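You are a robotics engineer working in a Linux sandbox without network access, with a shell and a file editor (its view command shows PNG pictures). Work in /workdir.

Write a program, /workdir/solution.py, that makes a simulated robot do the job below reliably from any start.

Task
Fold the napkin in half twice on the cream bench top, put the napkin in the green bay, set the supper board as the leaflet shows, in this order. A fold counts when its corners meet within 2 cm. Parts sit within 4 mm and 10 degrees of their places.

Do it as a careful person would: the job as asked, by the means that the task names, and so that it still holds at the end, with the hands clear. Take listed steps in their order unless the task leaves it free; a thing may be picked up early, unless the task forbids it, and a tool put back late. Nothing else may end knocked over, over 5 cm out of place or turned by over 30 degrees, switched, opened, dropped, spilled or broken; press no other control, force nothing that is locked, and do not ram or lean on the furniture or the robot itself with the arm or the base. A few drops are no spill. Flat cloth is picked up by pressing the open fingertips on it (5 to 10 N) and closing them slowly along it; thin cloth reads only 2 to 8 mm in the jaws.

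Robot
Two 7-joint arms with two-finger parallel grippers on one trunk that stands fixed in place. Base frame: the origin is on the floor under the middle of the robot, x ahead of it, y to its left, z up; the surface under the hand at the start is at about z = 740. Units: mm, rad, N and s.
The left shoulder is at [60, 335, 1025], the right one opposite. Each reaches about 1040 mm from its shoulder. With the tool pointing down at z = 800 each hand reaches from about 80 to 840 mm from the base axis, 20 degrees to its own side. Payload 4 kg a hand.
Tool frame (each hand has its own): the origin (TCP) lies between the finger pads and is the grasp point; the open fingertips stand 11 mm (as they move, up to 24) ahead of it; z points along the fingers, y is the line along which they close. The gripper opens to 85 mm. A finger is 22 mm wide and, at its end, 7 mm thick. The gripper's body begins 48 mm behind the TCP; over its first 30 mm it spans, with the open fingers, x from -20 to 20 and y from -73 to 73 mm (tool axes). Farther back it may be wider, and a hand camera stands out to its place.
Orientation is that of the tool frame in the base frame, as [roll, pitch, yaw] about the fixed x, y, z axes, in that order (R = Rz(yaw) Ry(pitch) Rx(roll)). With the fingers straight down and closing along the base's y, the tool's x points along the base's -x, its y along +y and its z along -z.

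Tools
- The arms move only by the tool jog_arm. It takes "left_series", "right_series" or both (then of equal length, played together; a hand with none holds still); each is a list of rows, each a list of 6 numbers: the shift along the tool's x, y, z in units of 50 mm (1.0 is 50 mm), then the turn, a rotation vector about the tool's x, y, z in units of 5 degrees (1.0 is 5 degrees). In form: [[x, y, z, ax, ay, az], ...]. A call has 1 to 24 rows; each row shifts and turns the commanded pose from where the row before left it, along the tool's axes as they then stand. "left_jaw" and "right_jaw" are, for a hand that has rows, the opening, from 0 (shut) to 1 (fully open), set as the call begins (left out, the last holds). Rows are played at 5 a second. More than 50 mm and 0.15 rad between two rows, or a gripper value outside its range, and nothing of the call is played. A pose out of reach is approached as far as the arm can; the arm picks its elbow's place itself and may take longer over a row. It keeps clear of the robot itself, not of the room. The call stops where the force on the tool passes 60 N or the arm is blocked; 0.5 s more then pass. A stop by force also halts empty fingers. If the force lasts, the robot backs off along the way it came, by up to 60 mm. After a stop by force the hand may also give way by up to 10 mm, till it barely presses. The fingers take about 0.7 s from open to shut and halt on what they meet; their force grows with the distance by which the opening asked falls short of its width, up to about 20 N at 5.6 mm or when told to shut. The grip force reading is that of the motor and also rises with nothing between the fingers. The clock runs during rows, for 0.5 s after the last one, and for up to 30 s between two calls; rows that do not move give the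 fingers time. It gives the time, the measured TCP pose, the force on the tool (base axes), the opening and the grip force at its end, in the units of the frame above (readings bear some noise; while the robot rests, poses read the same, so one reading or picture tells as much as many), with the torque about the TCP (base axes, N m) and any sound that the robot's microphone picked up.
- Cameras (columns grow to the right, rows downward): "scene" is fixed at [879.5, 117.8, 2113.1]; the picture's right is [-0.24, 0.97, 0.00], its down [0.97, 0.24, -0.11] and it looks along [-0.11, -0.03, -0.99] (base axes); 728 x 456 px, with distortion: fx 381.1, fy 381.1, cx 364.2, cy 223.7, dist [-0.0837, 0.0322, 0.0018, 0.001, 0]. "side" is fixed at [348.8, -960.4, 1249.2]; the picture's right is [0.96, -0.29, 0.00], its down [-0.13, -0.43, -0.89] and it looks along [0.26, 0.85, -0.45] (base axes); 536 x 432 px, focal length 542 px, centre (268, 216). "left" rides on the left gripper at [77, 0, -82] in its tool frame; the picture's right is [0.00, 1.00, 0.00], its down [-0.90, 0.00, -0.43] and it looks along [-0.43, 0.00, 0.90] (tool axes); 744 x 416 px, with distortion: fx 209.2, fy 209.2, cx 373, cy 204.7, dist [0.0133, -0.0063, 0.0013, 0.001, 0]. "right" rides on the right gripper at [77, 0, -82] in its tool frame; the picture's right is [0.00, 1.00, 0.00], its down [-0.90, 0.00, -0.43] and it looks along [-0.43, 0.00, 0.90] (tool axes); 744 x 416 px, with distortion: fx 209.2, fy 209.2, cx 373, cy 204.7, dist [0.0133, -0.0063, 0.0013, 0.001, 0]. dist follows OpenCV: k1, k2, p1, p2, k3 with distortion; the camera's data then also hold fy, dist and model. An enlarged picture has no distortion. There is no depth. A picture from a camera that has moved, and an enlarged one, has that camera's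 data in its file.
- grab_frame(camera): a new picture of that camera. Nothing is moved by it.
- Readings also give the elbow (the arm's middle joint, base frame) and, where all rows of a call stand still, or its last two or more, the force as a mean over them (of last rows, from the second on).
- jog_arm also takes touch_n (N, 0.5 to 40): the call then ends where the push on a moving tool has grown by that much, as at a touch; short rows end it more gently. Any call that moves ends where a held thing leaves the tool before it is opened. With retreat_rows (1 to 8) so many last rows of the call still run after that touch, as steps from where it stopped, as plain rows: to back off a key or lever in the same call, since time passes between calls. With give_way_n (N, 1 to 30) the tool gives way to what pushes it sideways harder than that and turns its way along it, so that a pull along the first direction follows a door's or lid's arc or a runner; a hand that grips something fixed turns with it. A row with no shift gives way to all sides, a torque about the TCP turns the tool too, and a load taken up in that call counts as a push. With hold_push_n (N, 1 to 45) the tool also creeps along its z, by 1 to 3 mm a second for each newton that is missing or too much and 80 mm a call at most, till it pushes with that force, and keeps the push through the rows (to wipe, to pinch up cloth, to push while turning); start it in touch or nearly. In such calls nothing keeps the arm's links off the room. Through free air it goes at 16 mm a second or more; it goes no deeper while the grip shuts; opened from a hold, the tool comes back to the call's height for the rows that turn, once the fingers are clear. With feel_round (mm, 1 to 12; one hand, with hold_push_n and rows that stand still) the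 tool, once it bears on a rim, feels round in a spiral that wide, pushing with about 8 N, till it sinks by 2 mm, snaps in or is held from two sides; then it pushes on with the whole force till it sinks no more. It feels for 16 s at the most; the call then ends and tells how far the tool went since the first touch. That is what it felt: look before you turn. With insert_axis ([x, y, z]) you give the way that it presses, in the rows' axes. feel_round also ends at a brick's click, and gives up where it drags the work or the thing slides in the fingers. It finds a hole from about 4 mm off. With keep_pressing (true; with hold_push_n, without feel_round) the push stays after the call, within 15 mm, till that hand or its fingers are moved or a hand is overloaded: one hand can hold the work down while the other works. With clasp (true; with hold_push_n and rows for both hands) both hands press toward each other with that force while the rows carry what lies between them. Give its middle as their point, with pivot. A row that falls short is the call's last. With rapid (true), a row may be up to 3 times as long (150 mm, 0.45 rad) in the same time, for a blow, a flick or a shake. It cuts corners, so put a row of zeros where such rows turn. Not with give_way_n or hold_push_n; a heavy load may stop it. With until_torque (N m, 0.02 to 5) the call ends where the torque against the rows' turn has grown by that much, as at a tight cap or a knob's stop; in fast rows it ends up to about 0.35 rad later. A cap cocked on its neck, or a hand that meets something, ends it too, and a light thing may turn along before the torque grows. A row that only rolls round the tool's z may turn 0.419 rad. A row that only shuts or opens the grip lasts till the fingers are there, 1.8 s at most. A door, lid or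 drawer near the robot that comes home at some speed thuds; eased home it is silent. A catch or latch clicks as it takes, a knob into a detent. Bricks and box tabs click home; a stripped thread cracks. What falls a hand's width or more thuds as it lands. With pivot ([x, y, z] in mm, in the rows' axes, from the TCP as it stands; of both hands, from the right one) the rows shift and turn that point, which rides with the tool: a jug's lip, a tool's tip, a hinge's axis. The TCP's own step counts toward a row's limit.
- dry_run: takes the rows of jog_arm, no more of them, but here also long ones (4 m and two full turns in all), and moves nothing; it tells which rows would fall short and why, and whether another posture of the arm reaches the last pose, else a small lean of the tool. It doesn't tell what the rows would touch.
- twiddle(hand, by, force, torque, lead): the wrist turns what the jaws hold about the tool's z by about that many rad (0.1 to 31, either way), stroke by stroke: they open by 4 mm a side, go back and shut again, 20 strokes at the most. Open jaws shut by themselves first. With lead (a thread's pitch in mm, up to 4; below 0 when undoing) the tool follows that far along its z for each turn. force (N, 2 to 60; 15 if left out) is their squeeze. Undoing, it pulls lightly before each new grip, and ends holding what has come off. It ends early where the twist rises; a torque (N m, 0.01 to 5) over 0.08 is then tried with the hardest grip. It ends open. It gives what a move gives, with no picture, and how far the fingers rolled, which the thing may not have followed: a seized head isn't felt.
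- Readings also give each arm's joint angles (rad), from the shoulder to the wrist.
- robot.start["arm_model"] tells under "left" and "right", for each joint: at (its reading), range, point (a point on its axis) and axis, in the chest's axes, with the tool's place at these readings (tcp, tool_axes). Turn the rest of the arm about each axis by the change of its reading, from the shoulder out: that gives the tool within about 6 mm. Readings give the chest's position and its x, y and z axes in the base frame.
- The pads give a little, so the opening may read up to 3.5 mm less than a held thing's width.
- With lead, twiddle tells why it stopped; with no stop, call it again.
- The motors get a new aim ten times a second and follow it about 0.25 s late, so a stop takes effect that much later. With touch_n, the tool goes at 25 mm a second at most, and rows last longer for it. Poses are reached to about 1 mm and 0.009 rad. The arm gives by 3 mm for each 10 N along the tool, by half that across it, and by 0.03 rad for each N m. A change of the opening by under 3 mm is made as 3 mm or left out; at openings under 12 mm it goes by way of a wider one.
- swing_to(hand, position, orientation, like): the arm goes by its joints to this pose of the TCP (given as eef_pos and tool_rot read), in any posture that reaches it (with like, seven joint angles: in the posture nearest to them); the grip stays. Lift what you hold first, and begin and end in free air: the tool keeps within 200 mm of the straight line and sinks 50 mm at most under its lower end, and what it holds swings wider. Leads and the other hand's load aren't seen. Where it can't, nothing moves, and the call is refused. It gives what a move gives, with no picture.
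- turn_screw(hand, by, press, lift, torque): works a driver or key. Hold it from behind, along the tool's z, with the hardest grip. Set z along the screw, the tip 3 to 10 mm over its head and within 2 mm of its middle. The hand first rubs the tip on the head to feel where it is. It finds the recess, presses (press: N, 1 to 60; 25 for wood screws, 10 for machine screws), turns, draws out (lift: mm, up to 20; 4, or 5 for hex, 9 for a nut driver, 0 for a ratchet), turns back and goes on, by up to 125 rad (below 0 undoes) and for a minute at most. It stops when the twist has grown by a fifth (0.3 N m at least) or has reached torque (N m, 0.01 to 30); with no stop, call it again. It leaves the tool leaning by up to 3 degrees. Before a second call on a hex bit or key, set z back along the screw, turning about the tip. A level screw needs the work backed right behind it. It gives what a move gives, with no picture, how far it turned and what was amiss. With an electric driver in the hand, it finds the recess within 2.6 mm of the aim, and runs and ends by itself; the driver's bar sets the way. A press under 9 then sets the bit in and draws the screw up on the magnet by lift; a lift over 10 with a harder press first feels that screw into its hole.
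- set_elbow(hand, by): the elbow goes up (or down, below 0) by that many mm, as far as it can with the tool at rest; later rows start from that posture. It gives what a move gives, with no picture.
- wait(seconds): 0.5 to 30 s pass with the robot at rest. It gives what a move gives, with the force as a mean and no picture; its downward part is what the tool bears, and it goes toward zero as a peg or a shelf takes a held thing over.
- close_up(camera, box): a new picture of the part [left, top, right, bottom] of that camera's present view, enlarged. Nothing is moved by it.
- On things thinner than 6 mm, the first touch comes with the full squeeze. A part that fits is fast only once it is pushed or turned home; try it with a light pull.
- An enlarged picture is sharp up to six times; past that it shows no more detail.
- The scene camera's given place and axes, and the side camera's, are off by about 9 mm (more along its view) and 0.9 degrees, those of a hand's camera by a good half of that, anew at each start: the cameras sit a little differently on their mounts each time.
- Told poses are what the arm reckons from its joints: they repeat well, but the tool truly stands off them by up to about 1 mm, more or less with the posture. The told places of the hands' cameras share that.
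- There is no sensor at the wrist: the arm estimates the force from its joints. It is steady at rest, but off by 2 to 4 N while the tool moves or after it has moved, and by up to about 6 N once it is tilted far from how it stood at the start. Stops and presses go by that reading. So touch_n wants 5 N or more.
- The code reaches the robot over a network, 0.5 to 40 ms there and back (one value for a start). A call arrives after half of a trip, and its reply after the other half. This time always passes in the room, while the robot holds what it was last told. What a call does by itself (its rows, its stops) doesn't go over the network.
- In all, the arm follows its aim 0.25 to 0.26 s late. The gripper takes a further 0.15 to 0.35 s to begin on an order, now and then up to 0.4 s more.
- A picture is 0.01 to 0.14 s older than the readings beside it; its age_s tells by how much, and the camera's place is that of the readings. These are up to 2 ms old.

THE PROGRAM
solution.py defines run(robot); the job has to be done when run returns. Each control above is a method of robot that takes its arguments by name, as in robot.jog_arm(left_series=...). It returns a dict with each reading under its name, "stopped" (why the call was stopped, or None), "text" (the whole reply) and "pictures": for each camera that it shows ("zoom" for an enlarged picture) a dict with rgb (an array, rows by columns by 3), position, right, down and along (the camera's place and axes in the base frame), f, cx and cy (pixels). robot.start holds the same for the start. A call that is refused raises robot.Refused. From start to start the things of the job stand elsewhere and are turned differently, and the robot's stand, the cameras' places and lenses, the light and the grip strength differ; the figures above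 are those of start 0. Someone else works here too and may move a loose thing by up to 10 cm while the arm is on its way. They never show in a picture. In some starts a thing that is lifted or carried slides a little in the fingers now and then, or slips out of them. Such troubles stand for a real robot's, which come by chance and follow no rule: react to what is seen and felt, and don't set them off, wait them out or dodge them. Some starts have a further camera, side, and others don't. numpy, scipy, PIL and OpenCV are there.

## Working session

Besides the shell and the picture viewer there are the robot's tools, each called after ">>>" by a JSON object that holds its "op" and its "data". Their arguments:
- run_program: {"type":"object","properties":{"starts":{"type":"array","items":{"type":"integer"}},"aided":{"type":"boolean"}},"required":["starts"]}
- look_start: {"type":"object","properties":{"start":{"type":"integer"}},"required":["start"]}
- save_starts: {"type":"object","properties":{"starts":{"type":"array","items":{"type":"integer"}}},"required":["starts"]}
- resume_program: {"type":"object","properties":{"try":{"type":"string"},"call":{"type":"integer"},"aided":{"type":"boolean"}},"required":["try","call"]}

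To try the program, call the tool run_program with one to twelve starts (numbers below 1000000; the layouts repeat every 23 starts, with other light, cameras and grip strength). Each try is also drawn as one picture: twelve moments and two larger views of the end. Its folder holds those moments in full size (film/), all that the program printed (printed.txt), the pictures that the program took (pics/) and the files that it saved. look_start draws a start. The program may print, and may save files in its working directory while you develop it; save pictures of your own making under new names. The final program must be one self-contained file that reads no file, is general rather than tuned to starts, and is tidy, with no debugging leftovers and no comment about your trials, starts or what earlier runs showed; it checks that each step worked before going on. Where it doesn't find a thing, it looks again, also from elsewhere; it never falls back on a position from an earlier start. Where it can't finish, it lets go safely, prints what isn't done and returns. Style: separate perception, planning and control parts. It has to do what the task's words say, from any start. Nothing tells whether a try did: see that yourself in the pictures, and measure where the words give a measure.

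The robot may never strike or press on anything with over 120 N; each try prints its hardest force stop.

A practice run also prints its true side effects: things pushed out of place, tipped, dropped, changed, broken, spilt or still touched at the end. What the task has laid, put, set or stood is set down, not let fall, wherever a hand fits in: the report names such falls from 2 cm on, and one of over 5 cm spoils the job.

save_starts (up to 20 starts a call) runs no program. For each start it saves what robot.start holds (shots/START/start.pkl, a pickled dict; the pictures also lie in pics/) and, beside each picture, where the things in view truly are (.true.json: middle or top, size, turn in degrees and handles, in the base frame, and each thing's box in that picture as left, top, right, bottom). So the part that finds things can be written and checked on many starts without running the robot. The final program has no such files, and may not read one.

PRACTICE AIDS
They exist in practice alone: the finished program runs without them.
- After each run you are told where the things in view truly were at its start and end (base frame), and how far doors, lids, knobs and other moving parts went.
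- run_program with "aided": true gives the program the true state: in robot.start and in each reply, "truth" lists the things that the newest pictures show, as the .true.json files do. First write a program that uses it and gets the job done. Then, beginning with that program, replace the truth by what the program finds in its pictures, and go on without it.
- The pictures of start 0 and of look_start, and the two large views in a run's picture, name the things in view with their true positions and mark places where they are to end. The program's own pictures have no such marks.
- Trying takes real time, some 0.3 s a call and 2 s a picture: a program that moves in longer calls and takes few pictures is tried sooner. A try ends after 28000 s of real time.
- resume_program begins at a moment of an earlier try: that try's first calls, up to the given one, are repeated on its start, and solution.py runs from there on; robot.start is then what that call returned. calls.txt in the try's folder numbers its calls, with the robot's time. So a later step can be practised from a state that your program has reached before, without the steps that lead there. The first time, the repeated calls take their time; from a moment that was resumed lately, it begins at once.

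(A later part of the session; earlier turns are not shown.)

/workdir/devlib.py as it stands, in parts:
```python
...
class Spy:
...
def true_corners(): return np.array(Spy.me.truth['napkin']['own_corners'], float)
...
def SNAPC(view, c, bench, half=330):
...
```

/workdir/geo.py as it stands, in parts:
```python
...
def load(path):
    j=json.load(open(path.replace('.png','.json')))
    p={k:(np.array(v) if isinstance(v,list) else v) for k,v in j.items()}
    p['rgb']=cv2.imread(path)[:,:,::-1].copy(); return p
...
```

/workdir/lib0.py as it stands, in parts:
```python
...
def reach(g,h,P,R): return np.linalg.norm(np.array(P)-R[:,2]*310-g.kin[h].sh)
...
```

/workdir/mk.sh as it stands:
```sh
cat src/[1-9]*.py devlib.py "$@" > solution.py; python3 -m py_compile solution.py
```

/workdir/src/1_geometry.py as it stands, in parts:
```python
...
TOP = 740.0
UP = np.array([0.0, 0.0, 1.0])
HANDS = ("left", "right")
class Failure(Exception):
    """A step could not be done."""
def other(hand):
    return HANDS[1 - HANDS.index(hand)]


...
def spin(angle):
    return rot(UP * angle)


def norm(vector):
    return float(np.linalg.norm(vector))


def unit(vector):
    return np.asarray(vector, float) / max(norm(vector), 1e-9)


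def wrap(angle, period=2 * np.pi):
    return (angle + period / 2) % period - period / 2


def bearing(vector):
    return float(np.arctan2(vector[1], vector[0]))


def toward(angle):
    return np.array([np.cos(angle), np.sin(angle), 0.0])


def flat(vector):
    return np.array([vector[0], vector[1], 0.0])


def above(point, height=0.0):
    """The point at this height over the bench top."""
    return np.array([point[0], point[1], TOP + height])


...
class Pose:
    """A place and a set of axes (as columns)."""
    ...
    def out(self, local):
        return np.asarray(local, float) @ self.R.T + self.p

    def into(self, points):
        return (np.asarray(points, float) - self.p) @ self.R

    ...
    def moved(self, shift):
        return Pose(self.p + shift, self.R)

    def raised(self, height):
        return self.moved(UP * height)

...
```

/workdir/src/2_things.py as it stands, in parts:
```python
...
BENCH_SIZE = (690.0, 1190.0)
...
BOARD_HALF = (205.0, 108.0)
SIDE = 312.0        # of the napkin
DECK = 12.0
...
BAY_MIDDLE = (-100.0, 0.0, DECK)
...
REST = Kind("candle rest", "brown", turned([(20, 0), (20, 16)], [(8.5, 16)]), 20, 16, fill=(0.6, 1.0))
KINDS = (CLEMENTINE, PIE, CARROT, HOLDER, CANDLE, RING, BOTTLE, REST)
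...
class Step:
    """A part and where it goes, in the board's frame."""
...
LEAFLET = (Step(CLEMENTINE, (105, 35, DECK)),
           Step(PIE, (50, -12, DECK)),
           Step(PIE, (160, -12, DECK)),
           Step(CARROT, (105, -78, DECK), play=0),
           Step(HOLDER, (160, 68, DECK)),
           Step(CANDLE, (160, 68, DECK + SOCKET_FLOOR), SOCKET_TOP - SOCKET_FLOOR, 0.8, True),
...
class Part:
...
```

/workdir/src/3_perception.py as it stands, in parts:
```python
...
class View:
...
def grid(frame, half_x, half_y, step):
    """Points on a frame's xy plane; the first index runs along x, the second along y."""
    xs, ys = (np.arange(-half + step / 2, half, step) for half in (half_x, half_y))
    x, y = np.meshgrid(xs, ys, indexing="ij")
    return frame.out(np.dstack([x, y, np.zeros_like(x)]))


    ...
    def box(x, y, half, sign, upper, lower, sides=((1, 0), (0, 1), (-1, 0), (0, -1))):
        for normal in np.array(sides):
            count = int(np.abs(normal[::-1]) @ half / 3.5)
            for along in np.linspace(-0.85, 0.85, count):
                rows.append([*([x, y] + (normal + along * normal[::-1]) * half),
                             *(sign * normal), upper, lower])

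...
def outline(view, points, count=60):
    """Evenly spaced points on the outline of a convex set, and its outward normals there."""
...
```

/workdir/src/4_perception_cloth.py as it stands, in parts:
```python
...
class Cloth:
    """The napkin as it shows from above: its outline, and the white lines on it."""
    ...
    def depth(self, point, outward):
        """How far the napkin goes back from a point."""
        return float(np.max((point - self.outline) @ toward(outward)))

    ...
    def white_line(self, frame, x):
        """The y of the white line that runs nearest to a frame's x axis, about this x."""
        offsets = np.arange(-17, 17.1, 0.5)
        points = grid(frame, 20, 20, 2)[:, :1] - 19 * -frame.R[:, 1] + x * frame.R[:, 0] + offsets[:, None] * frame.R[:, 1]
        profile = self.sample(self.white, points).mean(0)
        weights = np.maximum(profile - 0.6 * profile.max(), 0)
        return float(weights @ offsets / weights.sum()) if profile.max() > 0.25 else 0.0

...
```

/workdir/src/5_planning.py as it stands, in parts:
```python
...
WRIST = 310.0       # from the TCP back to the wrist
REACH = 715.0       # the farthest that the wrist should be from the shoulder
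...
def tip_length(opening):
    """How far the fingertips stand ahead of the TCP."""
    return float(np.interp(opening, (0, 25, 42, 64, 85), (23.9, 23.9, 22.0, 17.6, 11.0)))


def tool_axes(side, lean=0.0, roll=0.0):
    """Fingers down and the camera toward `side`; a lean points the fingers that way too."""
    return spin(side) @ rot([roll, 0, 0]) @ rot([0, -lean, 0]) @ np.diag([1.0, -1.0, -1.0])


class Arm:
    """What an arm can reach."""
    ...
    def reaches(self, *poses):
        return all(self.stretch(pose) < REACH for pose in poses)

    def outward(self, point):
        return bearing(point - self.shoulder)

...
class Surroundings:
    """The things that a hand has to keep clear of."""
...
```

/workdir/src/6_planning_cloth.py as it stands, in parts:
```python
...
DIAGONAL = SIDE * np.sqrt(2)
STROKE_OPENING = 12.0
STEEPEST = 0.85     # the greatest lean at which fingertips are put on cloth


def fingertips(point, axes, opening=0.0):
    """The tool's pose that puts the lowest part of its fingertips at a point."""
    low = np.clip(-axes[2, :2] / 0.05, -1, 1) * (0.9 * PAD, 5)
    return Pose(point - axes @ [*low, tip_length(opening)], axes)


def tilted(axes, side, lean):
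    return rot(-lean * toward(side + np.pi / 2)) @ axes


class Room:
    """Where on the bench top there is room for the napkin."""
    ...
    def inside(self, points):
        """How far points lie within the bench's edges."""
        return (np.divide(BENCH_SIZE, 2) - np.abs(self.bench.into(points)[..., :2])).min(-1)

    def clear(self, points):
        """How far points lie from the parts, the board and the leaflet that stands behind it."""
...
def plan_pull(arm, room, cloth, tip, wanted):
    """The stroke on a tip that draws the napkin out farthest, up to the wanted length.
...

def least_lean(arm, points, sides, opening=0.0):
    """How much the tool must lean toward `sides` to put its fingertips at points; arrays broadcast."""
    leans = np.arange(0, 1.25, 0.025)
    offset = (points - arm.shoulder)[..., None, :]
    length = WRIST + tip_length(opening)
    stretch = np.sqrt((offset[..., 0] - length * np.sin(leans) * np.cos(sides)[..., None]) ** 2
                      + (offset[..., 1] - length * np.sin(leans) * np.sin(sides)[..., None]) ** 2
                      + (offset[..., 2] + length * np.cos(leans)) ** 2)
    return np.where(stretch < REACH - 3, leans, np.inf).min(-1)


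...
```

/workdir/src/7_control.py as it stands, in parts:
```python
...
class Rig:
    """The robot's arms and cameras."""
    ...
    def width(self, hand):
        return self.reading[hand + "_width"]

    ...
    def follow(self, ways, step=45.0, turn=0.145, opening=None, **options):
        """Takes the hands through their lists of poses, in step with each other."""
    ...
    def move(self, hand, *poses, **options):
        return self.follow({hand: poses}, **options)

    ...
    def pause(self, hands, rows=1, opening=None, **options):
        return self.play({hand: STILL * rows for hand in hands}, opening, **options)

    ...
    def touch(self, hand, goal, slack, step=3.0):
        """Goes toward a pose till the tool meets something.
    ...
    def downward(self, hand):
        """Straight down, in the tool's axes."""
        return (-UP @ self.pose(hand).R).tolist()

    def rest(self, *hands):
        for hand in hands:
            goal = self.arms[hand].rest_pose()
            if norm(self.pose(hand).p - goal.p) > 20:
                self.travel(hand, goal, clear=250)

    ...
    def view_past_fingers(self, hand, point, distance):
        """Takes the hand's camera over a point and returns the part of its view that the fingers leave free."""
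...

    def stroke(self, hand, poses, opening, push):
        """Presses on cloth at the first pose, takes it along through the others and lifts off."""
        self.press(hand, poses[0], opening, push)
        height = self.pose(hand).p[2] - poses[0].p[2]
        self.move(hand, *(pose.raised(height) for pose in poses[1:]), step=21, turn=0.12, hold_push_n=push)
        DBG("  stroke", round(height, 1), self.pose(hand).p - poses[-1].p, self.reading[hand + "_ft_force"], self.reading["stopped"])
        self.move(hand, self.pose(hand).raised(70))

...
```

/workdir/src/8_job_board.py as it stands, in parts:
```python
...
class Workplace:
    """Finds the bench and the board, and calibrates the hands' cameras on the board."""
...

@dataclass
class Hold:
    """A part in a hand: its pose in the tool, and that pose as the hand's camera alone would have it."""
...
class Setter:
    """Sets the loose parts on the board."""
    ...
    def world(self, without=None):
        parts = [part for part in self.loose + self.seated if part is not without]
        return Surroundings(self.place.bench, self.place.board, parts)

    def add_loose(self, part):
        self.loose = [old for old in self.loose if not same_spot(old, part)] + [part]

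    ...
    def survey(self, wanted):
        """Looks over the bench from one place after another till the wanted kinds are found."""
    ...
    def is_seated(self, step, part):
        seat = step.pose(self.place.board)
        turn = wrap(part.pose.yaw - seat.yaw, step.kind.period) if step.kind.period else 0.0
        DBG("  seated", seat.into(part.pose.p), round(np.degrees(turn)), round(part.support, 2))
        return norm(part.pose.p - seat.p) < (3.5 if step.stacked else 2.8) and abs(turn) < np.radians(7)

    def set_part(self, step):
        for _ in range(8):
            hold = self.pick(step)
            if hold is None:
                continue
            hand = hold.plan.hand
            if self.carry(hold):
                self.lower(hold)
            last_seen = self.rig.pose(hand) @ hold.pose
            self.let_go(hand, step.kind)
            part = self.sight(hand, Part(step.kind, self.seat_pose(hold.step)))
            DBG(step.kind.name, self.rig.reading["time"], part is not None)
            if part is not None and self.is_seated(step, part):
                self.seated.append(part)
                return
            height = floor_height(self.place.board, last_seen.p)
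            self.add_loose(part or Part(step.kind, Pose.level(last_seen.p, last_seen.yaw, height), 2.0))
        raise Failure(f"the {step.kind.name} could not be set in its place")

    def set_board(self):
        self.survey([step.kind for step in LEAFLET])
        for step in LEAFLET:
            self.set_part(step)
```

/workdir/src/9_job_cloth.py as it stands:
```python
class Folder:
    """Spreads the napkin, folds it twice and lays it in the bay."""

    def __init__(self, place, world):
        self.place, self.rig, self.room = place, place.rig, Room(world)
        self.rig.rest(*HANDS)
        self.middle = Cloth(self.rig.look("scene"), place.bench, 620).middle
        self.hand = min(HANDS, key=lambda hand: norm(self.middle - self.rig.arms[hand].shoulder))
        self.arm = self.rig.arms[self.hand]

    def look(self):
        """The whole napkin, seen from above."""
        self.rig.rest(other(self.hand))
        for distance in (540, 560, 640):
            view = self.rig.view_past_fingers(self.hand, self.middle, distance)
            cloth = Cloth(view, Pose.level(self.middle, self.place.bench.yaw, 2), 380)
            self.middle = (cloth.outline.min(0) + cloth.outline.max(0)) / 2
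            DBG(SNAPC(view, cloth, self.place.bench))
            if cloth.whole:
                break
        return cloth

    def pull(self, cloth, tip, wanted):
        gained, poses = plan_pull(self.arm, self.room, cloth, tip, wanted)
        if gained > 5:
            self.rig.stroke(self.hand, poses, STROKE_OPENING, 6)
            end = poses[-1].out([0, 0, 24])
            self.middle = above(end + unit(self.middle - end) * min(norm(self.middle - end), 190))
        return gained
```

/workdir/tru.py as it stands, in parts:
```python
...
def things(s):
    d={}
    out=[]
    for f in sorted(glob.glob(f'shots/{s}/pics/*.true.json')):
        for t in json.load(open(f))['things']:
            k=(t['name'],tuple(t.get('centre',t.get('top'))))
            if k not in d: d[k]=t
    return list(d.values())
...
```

```bash
cd /workdir
python3 - <<'E'
import re
s=open('src/6_planning_cloth.py').read()
s=s[:s.index('def least_lean')]
s=s.replace('''STEEPEST = 0.85     # the greatest lean at which fingertips are put on cloth
''','''SHOVE_OPENING = 80.0
STEEPEST = 0.85     # the greatest lean at which fingertips are put on cloth
APEX_SPOT = 58.0    # how far from its middle, toward its closed corner, the folded napkin is taken


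@dataclass(frozen=True)
class Fold:
    """A fold of the napkin about its x axis, and how the two hands take it."""
    half: float         # half the length of the fold line
    spots: tuple        # where on that line the farther and the nearer arm pinch
    opening: float
    closed: float
    push: float
    parting: float      # how much more the farther hand leans than the nearer, to keep them apart


# Several layers are held lightly, since a hard squeeze presses the inner ones out.
FIRST_FOLD = Fold(SIDE / 2, (-134.0, 134.0), 42.0, 0.0, 7.0, 0.0)
SECOND_FOLD = Fold(SIDE / 4, (-52.0, 60.0), 70.0, 8.0, 10.0, 0.38)
''')
s+='''def wanted_pulls(cloth):
    """For each corner that shows: the corner, how far it should be pulled, and whether its opposite is hidden."""
    tips = cloth.tips()
    corners = [tip for tip in tips if tip.lattice > 0.42] or tips[:1]
    pulls = []
    for tip in corners:
        across = [norm(each.p - tip.p) for each in corners if abs(wrap(each.outward - tip.outward)) > 2.4]
        hidden = max(across, default=0) < 0.6 * DIAGONAL
        wanted = 2 * (DIAGONAL - cloth.depth(tip.p, tip.outward)) + 40 if hidden else DIAGONAL - max(across) + 4
        pulls.append((tip, wanted, hidden))
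    return pulls


def least_lean(arm, points, sides, opening=0.0):
    """How much the tool must lean toward `sides` to put its fingertips at points; arrays broadcast."""
    leans = np.arange(0, 1.25, 0.025)
    offset = (points - arm.shoulder)[..., None, :]
    length = WRIST + tip_length(opening)
    stretch = np.sqrt((offset[..., 0] - length * np.sin(leans) * np.cos(sides)[..., None]) ** 2
                      + (offset[..., 1] - length * np.sin(leans) * np.sin(sides)[..., None]) ** 2
                      + (offset[..., 2] + length * np.cos(leans)) ** 2)
    return np.where(stretch < REACH - 3, leans, 1.3).min(-1)


def held_pose(arm, held, point, axes):
    """The tool's pose with what it holds at a point, leaning away from the shoulder as it must."""
    for extra in np.arange(0, 1.1, 0.02):
        leaning = tilted(axes, arm.outward(point), extra)
        pose = Pose(point - leaning @ held, leaning)
        if arm.reaches(pose):
            break
    return pose


def shove_poses(arm, start, goal, opening):
    """Tool poses that take the napkin, pressed at its middle, from one frame to another."""
    shares = np.linspace(0, 1, 7)
    points = above(start.p) + shares[:, None] * flat(goal.p - start.p)
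    turns = shares * wrap(goal.yaw - start.yaw)
    options = [arm.outward(points[3]) + offset + turns - turns[3] for offset in np.radians([0, 20, -20, 40, -40])]
    sides = min(options, key=lambda each: least_lean(arm, points, each, opening).max())
    lean = least_lean(arm, points, sides, opening).max()
    return [fingertips(point, tool_axes(side, lean), opening).raised(start.p[2] - TOP) for point, side in zip(points, sides)]


def fold_leans(arms, fold, middles, yaws):
    """The leans of the farther and the nearer hand for folds with these middles and directions."""
    along = np.stack([np.cos(yaws), np.sin(yaws), 0 * yaws], -1)
    far, near = (least_lean(arm, middles + spot * along, yaws, fold.opening) for arm, spot in zip(arms, fold.spots))
    near = np.where(near > 0, near, -0.15 * fold.parting)
    return np.maximum(far, near + fold.parting), near


def plan_berth(arms, room, fold, frames):
    """Where the napkin should lie so that both hands reach a fold.

    `frames` are the napkin's frames whose x axes would do as the fold line. Returns one and its goal.
    """
    start = frames[0].p
    middles = grid(Pose.level(start, room.bench.yaw), 330, 330, 12).reshape(-1, 3)
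    middles = middles[np.minimum(room.clear(middles), room.inside(middles)) > fold.half]
    offsets = np.radians(np.arange(-75, 76, 7.5))
    yaws = (np.array([arms[0].outward(middle) for middle in middles])[:, None] + offsets).ravel()
    middles = np.vstack([np.repeat(middles, len(offsets), 0), [above(start)] * len(frames)])
    yaws = np.r_[yaws, [frame.yaw for frame in frames]]
    turns = wrap(yaws[:, None] - [frame.yaw for frame in frames])
    chosen = np.abs(turns).argmin(1)
    turns = turns[np.arange(len(turns)), chosen]
    shifts = middles - above(start)
    far, near = fold_leans(arms, fold, middles, yaws)
    costs = (0.3 * far + 3 * np.maximum(far - 0.5, 0) + 2 * np.maximum(near, 0)
             + np.linalg.norm(shifts, axis=1) / 600 + 0.12 * np.abs(turns))
    costs[-len(frames):] -= 0.25
    rim = np.array([(x, y) for x in np.linspace(-1, 1, 7) for y in np.linspace(-1, 1, 7) if max(abs(x), abs(y)) == 1])
    rim = (rim * (fold.half, SIDE / 2)) @ (1, 1j)
    for share, weight in ((1.0, 0.025), (0.7, 0.008), (0.35, 0.008)):
        spokes = rim * np.exp(1j * (yaws - (1 - share) * turns))[:, None]
        points = (above(start) + share * shifts)[:, None] + np.dstack([spokes.real, spokes.imag, 0 * spokes.real])
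        costs += weight * np.maximum(np.maximum(18 - room.clear(points), -room.inside(points)).max(1), 0)
    best = int(costs.argmin())
    DBG("  berth", room.bench.into(middles[best])[:2], round(np.degrees(wrap(yaws[best] - room.bench.yaw))), "shift", round(norm(shifts[best])), "turn", round(np.degrees(turns[best])), np.degrees([far[best], near[best]]), round(costs[best], 2))
    return frames[chosen[best]], Pose.level(middles[best], yaws[best], start[2] - TOP)


def laying_ways(side):
    """Shifts of a pinched fold line that lift the cloth, draw it back, and lay it down toward a side."""
    height, run, back = SIDE / 2 + 12, SIDE / 2 + 25, SIDE / 4 + 25
    lay = [side * (run * share - back) + UP * (10 + (height - 10) * level)
           for share, level in ((0.15, 0.82), (0.35, 0.58), (0.6, 0.3), (0.82, 0.08), (1, 0))]
    return [UP * height / 2, UP * height], [UP * height - side * back * share for share in (0.5, 1)], lay


def bay_entry(board, napkin):
    """The bay's frame with x the way that the napkin comes in, and how far before it the board begins."""
    sign = -np.sign(board.into(napkin)[0])
    return Pose.level(board.out(BAY_MIDDLE), board.yaw + np.pi * (sign < 0)), BOARD_HALF[0] + sign * BAY_MIDDLE[0]


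@dataclass
class Delivery:
    """How the folded napkin goes to the bay: by which hand, from which frame, and through which frames."""
    hand: str
    start: Pose
    route: list

    def poses(self, arm, frame):
        """The tool's pose at the pinch, if the napkin lies in this frame, and its poses on the route."""
        spot = above(frame.out([APEX_SPOT, 0, 0]))
        lean, turn = min((float(least_lean(arm, spot, np.array(frame.yaw + turn), 78)) + 1e-3 * abs(wrap(
            frame.yaw + turn - arm.outward(spot))), turn) for turn in (0, np.pi))
        pinch = fingertips(spot, tool_axes(frame.yaw + turn, lean))
        return pinch, [held_pose(arm, pinch.into(spot), each.p, each.R @ tool_axes(turn, lean)) for each in self.route]


def plan_delivery(arms, board, napkin):
    """The napkin is drawn by its closed corner over the bay's wall, and turned square with it inside."""
    bay, run_up = bay_entry(board, napkin)
    stops = ((-run_up - 65, 0, 45, 0), (-run_up + 15, 0, 50, 0), (-85, 0, 50, 0),
             (-30, 2, 45, 5), (15, 20, 36, 27), (44, 48, 22, 52))

    def effort(plan):
        pinch, poses = plan.poses(arms[plan.hand], plan.start)
        leans = [np.arccos(np.clip(-pose.R[2, 2], -1, 1)) for pose in (pinch, *poses)]
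        return (1.5 * leans[0] + 0.7 * max(leans) + 3 * abs(poses[-1].R[2, 1]) + 0.3 * leans[-1]
                + 0.3 * abs(wrap(plan.start.yaw - bay.yaw)) + norm(poses[-1].p - arms[plan.hand].shoulder) / 5000)

    return min((Delivery(hand, bay @ Pose(np.array([-run_up - 180, 0, 0]), spin(askew)),
                         [bay @ Pose(np.array([x, sign * y, height]), spin(sign * np.radians(turn)))
                          for x, y, height, turn in stops])
                for hand in arms for sign in (1, -1) for askew in np.radians([0, 25, -25, 45, -45])), key=effort)


'''
open('src/6_planning_cloth.py','w').write(s)
open('src/9_job_cloth.py','w').write('''class Folder:
    """Spreads the napkin, folds it twice and lays it in the bay."""

    def __init__(self, place):
        self.place, self.rig = place, place.rig
        self.rig.rest(*HANDS)
        self.middle = Cloth(self.rig.look("scene"), place.bench, 620).middle
        self.hands = sorted(HANDS, key=lambda hand: -norm(self.middle - self.rig.arms[hand].shoulder))
        self.arms = [self.rig.arms[hand] for hand in self.hands]
        self.hand, self.arm = self.hands[1], self.arms[1]
        self.room = None

    def look(self, height=2.0, distances=(540, 560, 640), hand=None):
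        """The whole napkin, seen from above."""
        hand = hand or self.hand
        self.rig.rest(other(hand))
        for distance in distances:
            view = self.rig.view_past_fingers(hand, self.middle, distance)
            cloth = Cloth(view, Pose.level(self.middle, self.place.bench.yaw, height), 380)
            self.middle = (cloth.outline.min(0) + cloth.outline.max(0)) / 2
            DBG(SNAPC(view, cloth, self.place.bench))
            if cloth.whole:
                break
        return cloth

    def spread(self):
        """Pulls on one corner after another till the napkin lies flat. Returns it as it then looks."""
        end, drags = None, 0
        for _ in range(12):
            cloth = self.look()
            options = []
            for tip, wanted, hidden in wanted_pulls(cloth):
                again = end is not None and norm(flat(tip.p - end)) < 70
                if wanted > 12 and not (hidden and cloth.share > 0.86 and drags >= 1):
                    gained, poses = plan_pull(self.arm, self.room, cloth, tip, wanted)
                    options.append((min(gained, wanted) * (0.3 if again else 1.0), hidden, poses))
            gained, hidden, poses = max(options, key=lambda option: option[0], default=(0, False, None))
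            if gained < 3:
                break
            self.rig.stroke(self.hand, poses, STROKE_OPENING, 6)
            drags += hidden and cloth.share > 0.86
            end = poses[-1].out([0, 0, 24])
            self.middle = above(end + unit(self.middle - end) * min(norm(self.middle - end), 190))
        return cloth

    def shove(self, start, goal, hand=None, opening=SHOVE_OPENING):
        """Slides the napkin as a whole. Returns whether that was needed."""
        hand = hand or self.hand
        if norm(flat(goal.p - start.p)) < 6 and abs(wrap(goal.yaw - start.yaw)) < 0.08:
            return False
        self.rig.stroke(hand, shove_poses(self.rig.arms[hand], start, goal, opening), opening, 4, step=12)
        self.middle = goal.p
        return True

    def frame(self, cloth, yaw, period=np.pi / 2):
        """The frame of the napkin's outline whose x axis is nearest to a direction."""
        frame = cloth.box()[0]
        return Pose.level(frame.p, yaw + wrap(frame.yaw - yaw, period), cloth.frame.p[2] - TOP)

    def fold(self, fold, spots, side):
        """Pinches up the line between two spots with both hands, and lays the hanging cloth down to a side."""
        rig, yaw = self.rig, bearing(spots[1] - spots[0])
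        middle = above(spots[0] - fold.spots[0] * toward(yaw))
        leans = fold_leans(self.arms, fold, middle, np.array(yaw))
        pinches = [fingertips(above(spot), tool_axes(yaw, float(lean))) for spot, lean in zip(spots, leans)]
        for hand, pinch in list(zip(self.hands, pinches))[::-1]:
            for _ in range(3):
                if rig.pinch(hand, pinch, fold.opening, fold.closed, fold.push) > 0.6:
                    break
            else:
                raise Failure("the napkin could not be pinched up")
        for shifts, step in zip(laying_ways(side * toward(yaw + np.pi / 2)), (25, 20, 16)):
            ways = {hand: [held_pose(arm, pinch.into(above(spot)), above(spot) + shift, pinch.R) for shift in shifts]
                    for hand, arm, spot, pinch in zip(self.hands, self.arms, spots, pinches)}
            rig.follow(ways, step=step)
            rig.pause(HANDS, 2)
            DBG("  at", [round(norm(rig.pose(h).p - ways[h][-1].p)) for h in self.hands], [rig.width(h) for h in self.hands], PEEK(rig, self.hands[0], self.place.bench))
        rig.pause(HANDS, 4, 22)
        rig.follow({hand: [rig.pose(hand).raised(70)] for hand in HANDS}, step=14)
        self.middle = middle

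    def fold_once(self, cloth):
        """Makes the first fold. Returns the strip's frame, with x from its closed edge to its open one."""
        frame = self.frame(cloth, 0.0)
        frames = [frame @ Pose(np.zeros(3), spin(turn * np.pi / 2)) for turn in range(4)]
        start, goal = plan_berth(self.arms, self.room, FIRST_FOLD, frames)
        if self.shove(start, goal):
            cloth = self.spread()
        frame = self.frame(cloth, goal.yaw)
        spots = [frame.out([x, cloth.white_line(frame, x), 0]) for x in FIRST_FOLD.spots]
        DBG("  spots", frame.into(spots)[:, 1])
        side = np.sign(frame.into(self.arm.shoulder)[1])
        self.fold(FIRST_FOLD, spots, side)
        return self.frame(self.look(5, (420, 540)), frame.yaw - side * np.pi / 2)

    def fold_again(self, frame):
        """Makes the second fold. Returns the square's frame, with x toward its closed corner."""
        start, goal = plan_berth(self.arms, self.room, SECOND_FOLD, [frame])
        if self.shove(start, goal):
            frame = self.frame(self.look(5, (420, 540)), goal.yaw)
        side = np.sign(frame.into(self.place.board.p)[1])
        self.fold(SECOND_FOLD, [frame.out([x, 0, 0]) for x in SECOND_FOLD.spots], side)
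        return self.square(frame.yaw + side * 0.75 * np.pi)

    def square(self, apex, height=8.0, hand=None):
        """The folded napkin's frame, with x toward the corner that is nearest to a direction."""
        frame = self.frame(self.look(height, (340, 480), hand), apex + np.pi / 4)
        return frame @ Pose(np.zeros(3), spin(-np.pi / 4))

    def deliver(self, frame):
        rig = self.rig
        plan = plan_delivery(rig.arms, self.place.board, frame.p)
        DBG("  delivery", plan.hand, self.place.bench.into(plan.start.p), self.place.bench.into(plan.route[-1].p), round(np.degrees(wrap(plan.start.yaw - self.place.bench.yaw))))
        if self.shove(frame, plan.start, opening=60):
            frame = self.square(plan.start.yaw)
        hand = plan.hand
        rig.rest(other(hand))
        pinch, poses = plan.poses(rig.arms[hand], frame)
        rig.pinch(hand, pinch.raised(6), 78, 13, 10)
        DBG("  ", PEEK(rig, hand, self.place.bench))
        rig.move(hand, *poses, step=14)
        DBG("  ", rig.width(hand), PEEK(rig, hand, self.place.bench))
        rig.touch(hand, rig.pose(hand).raised(-20), 20)
        rig.pause([hand], 4, 72, hold_push_n=4, insert_axis=rig.downward(hand))
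        rig.move(hand, rig.pose(hand).raised(70), step=14)
        self.middle = self.place.board.out(BAY_MIDDLE)
        frame = self.square(plan.route[-1].yaw, DECK + 8, hand)
        goal = Pose.level(self.place.board.out(BAY_MIDDLE), frame.yaw - wrap(frame.yaw - self.place.board.yaw - np.pi / 4, np.pi / 2))
        DBG("  in bay", goal.into(frame.p)[:2], round(np.degrees(wrap(frame.yaw - goal.yaw))))
        if self.shove(frame, goal, hand, 60):
            self.square(goal.yaw, DECK + 8, hand)


''')
s=open('src/7_control.py').read()
s=s.replace("def stroke(self, hand, poses, opening, push):","def stroke(self, hand, poses, opening, push, step=21.0):").replace("step=21, turn=0.12","step=step, turn=0.11")
open('src/7_control.py','w').write(s)

s=open('src/8_job_board.py').read()
s=s.replace('''    def set_board(self):
        self.survey([step.kind for step in LEAFLET])
        for step in LEAFLET:
''','''    def clear_way(self, napkin):
        """Stands the parts that lie between the napkin and the bay somewhere else on the bench."""
        bay, run_up = bay_entry(self.place.board, napkin)
        for part in list(self.loose):
            x, y, _ = bay.into(part.pose.p)
            if part.kind is not REST and x < 0 and abs(y) < 120 + part.kind.radius:
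                spot = plan_parking(self.rig.arms[self.place.near], Room(self.world(part)), bay, part)
                DBG("clear", part.kind.name, self.place.bench.into(spot))
                part.support = 3.0
                self.set_part(Step(part.kind, tuple(self.place.board.into(spot)), play=0))

    def set_board(self):
        for step in LEAFLET:
''')
s=s.replace('''            if part is not None and self.is_seated(step, part):
                self.seated.append(part)
                return
''','''            if part is not None and step not in LEAFLET:
                self.add_loose(part)
                return
            if part is not None and self.is_seated(step, part):
                self.seated.append(part)
                return
''')
open('src/8_job_board.py','w').write(s)
s=open('src/6_planning_cloth.py').read()
s=s.replace('''@dataclass
class Delivery:''','''def plan_parking(arm, room, bay, part):
    """A free spot on the bench for a part, past the bay as the napkin comes and easy to reach."""
    spots = grid(room.bench, *np.divide(BENCH_SIZE, 2), 15).reshape(-1, 3)
    space = np.minimum(np.minimum(room.clear(spots), room.inside(spots) + 20) - part.kind.radius, 65)
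    stretch = np.maximum(np.linalg.norm((spots - arm.shoulder)[:, :2], axis=1) - REACH + 40, 0)
    scores = space - 0.2 * stretch - 0.02 * np.linalg.norm(spots - part.pose.p, axis=1)
    return spots[np.argmax(np.where(bay.into(spots)[:, 0] > 50, scores, -np.inf))]


@dataclass
class Delivery:''')
open('src/6_planning_cloth.py','w').write(s)
E
cat >> devlib.py <<'E'
def GAPS(C): return ' '.join(f'{i}{j}:{norm(C[i] - C[j]):.0f}' for i in range(4) for j in range(i) if norm(C[i] - C[j]) < 80)
def PEEK(rig, hand, bench):
    if 'napkin' not in Spy.me.truth: return ''
    v = rig.look(hand); cv2.imwrite('s%02d.png' % NS[0], v.rgb[::2, ::2, ::-1].astype(np.uint8)); NS[0] += 1
    C = true_corners(); return 's%02d z ' % (NS[0] - 1) + ' '.join('%d' % (q[2] - TOP) for q in C) + ' ' + GAPS(C)
NS = [0]
E
cat > dev_cloth.py <<'E'
def run(robot):
    rig = Rig(Spy(robot))
    try:
        place = Workplace(rig)
        setter = Setter(place); setter.survey([step.kind for step in LEAFLET])
        folder = Folder(place)
        setter.clear_way(folder.middle)
        folder.room = Room(setter.world())
        cloth = folder.spread(); DBG('SPREAD', Spy.me.n)
        if cloth.share < .85: raise Failure('not spread')
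        strip = folder.fold_once(cloth); DBG('FOLD1', Spy.me.n)
        square = folder.fold_again(strip); DBG('FOLD2', Spy.me.n)
        folder.deliver(square); DBG('DONE', Spy.me.n)
    except Failure as e:
        print(e); DBG(e)
E
sh mk.sh dev_cloth.py
cat > t23.py <<'E'
from dev_load import *
import sys,time
from tru import things
def DBG(*a): print(*a)
import dev_load; dev_load.DBG=DBG
for s in map(int,sys.argv[1:]):
    st=pickle.load(open(f'shots/{s}/start.pkl','rb')); T=things(s); g=lambda n:[t for t in T if t['name']==n]
    b=g('cream bench top')[0]; bench=Pose.level(b['top'],np.radians(b['yaw']+90))
    bd=g('green bay')[0]; board=Pose.level(bd['top'],np.radians(bd['yaw'])); board=board.moved(board.R@[100,0,0])
    parts=[Part(k,Pose.level(t['centre'],np.radians(t.get('yaw',0)))) for k in KINDS for t in g(k.name)]
    arms={h:Arm(st['arm_model'][h],np.array(st['chest position'])) for h in HANDS}
    nap=bench.out([-130,380,0]); bay,ru=bay_entry(board,nap); print(s)
    near=min(arms.values(),key=lambda a:norm(a.shoulder-board.out([105,0,0])))
    for p in list(parts):
        x,y,_=bay.into(p.pose.p)
        if p.kind is not REST and x<0 and abs(y)<120+p.kind.radius:
            parts.remove(p); print('  park',p.kind.name,bench.into(plan_parking(near,Room(Surroundings(bench,board,parts)),bay,p)))
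    room=Room(Surroundings(bench,board,parts))
    A=sorted(arms.values(),key=lambda a:-norm(a.shoulder-nap)); t0=time.time()
    _,G=plan_berth(A,room,FIRST_FOLD,[Pose.level(nap,bench.yaw+.1+k*np.pi/2) for k in range(4)])
    _,G=plan_berth(A,room,SECOND_FOLD,[Pose.level(G.p,G.yaw-np.pi/2)])
    d=plan_delivery(arms,board,nap); pinch,poses=d.poses(arms[d.hand],d.start)
    print('  ',d.hand,bench.into(d.route[-1].p),round(np.degrees(wrap(d.start.yaw-bench.yaw))),[round(np.degrees(np.arccos(-p.R[2,2]))) for p in (pinch,*poses)],round(np.degrees(poses[-1].R[2,1])),'%.1fs'%(time.time()-t0))
E
python3 t23.py 0 1 2 3 4 5 7 9 10 15 18 19 20
```

```text
0
  berth [-142.  260.] 71 shift 121 turn -25 [27.22 -0.  ] 0.4
  berth [-178.  212.] 33 shift 60 turn 52 [28.65 -3.27] 0.36
   left [-158. -114.   22.] -90 [0, 0, 0, 0, 1, 1, 0] 0 5.6s
1
  berth [-166.  200.] 16 shift 184 turn 10 [31.51 -0.  ] 0.97
  berth [-214.  200.] 25 shift 48 turn 99 [38.67 -3.27] 1.14
   left [-157.6 -114.    22. ] -90 [0, 0, 0, 0, 0, 0, 0] 0 5.1s
2
  park candle ring [-157.5 -542.5    0. ]
  berth [-142.  368.] 71 shift 17 turn -24 [28.65 -0.  ] 0.23
  berth [-190.  308.] 26 shift 77 turn 45 [28.65 -3.27] 0.37
   left [-158. -114.   22.] -90 [0, 0, 5, 5, 8, 9, 7] -7 4.5s
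3
  berth [-142.  380.] 70 shift 12 turn -26 [22.92 -0.  ] 0.19
  berth [-166.  356.] 32 shift 34 turn 53 [28.65 -3.27] 0.32
   left [ -62. -114.   22.] -90 [0, 2, 8, 8, 13, 20, 26] -2 5.2s
4
  park candle ring [-277.5 -317.5    0. ]
  berth [-142.  380.] 70 shift 12 turn -26 [22.92 -0.  ] 0.19
  berth [-154.  344.] 31 shift 38 turn 52 [28.65 -3.27] 0.32
   left [ -62. -114.   22.] -90 [0, 2, 8, 8, 13, 20, 26] -2 4.2s
5
  berth [-166.  224.] -9 shift 160 turn -15 [12.89  4.3 ] 0.52
  berth [-178.  224.] -17 shift 12 turn 82 [27.22 -3.27] 0.34
   right [-158.31 -114.71   22.  ] -90 [0, 0, 0, 0, 0, 0, 0] 0 4.8s
7
  berth [-130.  380.] 67 shift 0 turn -29 [17.19 -0.  ] 0.15
  berth [-130.  380.] 37 shift 0 turn 60 [28.65 -3.27] 0.28
   left [ -62. -114.   22.] -90 [2, 5, 12, 12, 18, 24, 32] -1 5.4s
9
  park candle ring [-292.5 -332.5    0. ]
  berth [-142.  260.] 71 shift 121 turn -25 [27.22 -0.  ] 0.4
  berth [-178.  212.] 33 shift 60 turn 52 [28.65 -3.27] 0.36
   left [-158. -114.   22.] -90 [0, 0, 0, 0, 1, 1, 0] 0 4.2s
10
  berth [-142.  368.] 71 shift 17 turn -24 [28.65 -0.  ] 0.23
  berth [-190.  308.] 26 shift 77 turn 45 [28.65 -3.27] 0.37
   left [ -27.76 -323.43   22.  ] -87 [0, 2, 8, 28, 34, 44, 54] 4 5.8s
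15
  berth [-142.  260.] 71 shift 121 turn -25 [27.22 -0.  ] 0.39
  berth [-178.  236.] 42 shift 43 turn 61 [30.08 -3.27] 0.43
   left [ -57.02 -297.02   22.  ] -120 [0, 2, 3, 14, 17, 24, 31] 4 4.3s
18
  berth [-130.  380.] 75 shift 0 turn -21 [20.05 -0.  ] 0.15
  berth [-142.  368.] 22 shift 17 turn 37 [28.65 -3.27] 0.26
   left [ -62. -114.   22.] -90 [2, 5, 12, 12, 17, 24, 32] -1 5.0s
19
  park candle ring [-127.5 -542.5    0. ]
  berth [-178.  248.] 0 shift 140 turn -6 [ 1.43 -0.  ] 0.25
  berth [-166.  248.] -38 shift 12 turn 53 [28.65 -3.27] 0.29
   right [-158.31 -113.3    22.  ] -90 [0, 0, 0, 0, 0, 0, 0] 0 4.1s
20
  berth [-166.  188.] 17 shift 195 turn 12 [35.81 -0.  ] 1.32
  berth [-226.  188.] 19 shift 60 turn 92 [44.4  -3.27] 1.66
   left [-158.31 -113.3    22.  ] -90 [0, 0, 0, 0, 0, 0, 0] 0 5.1s
```

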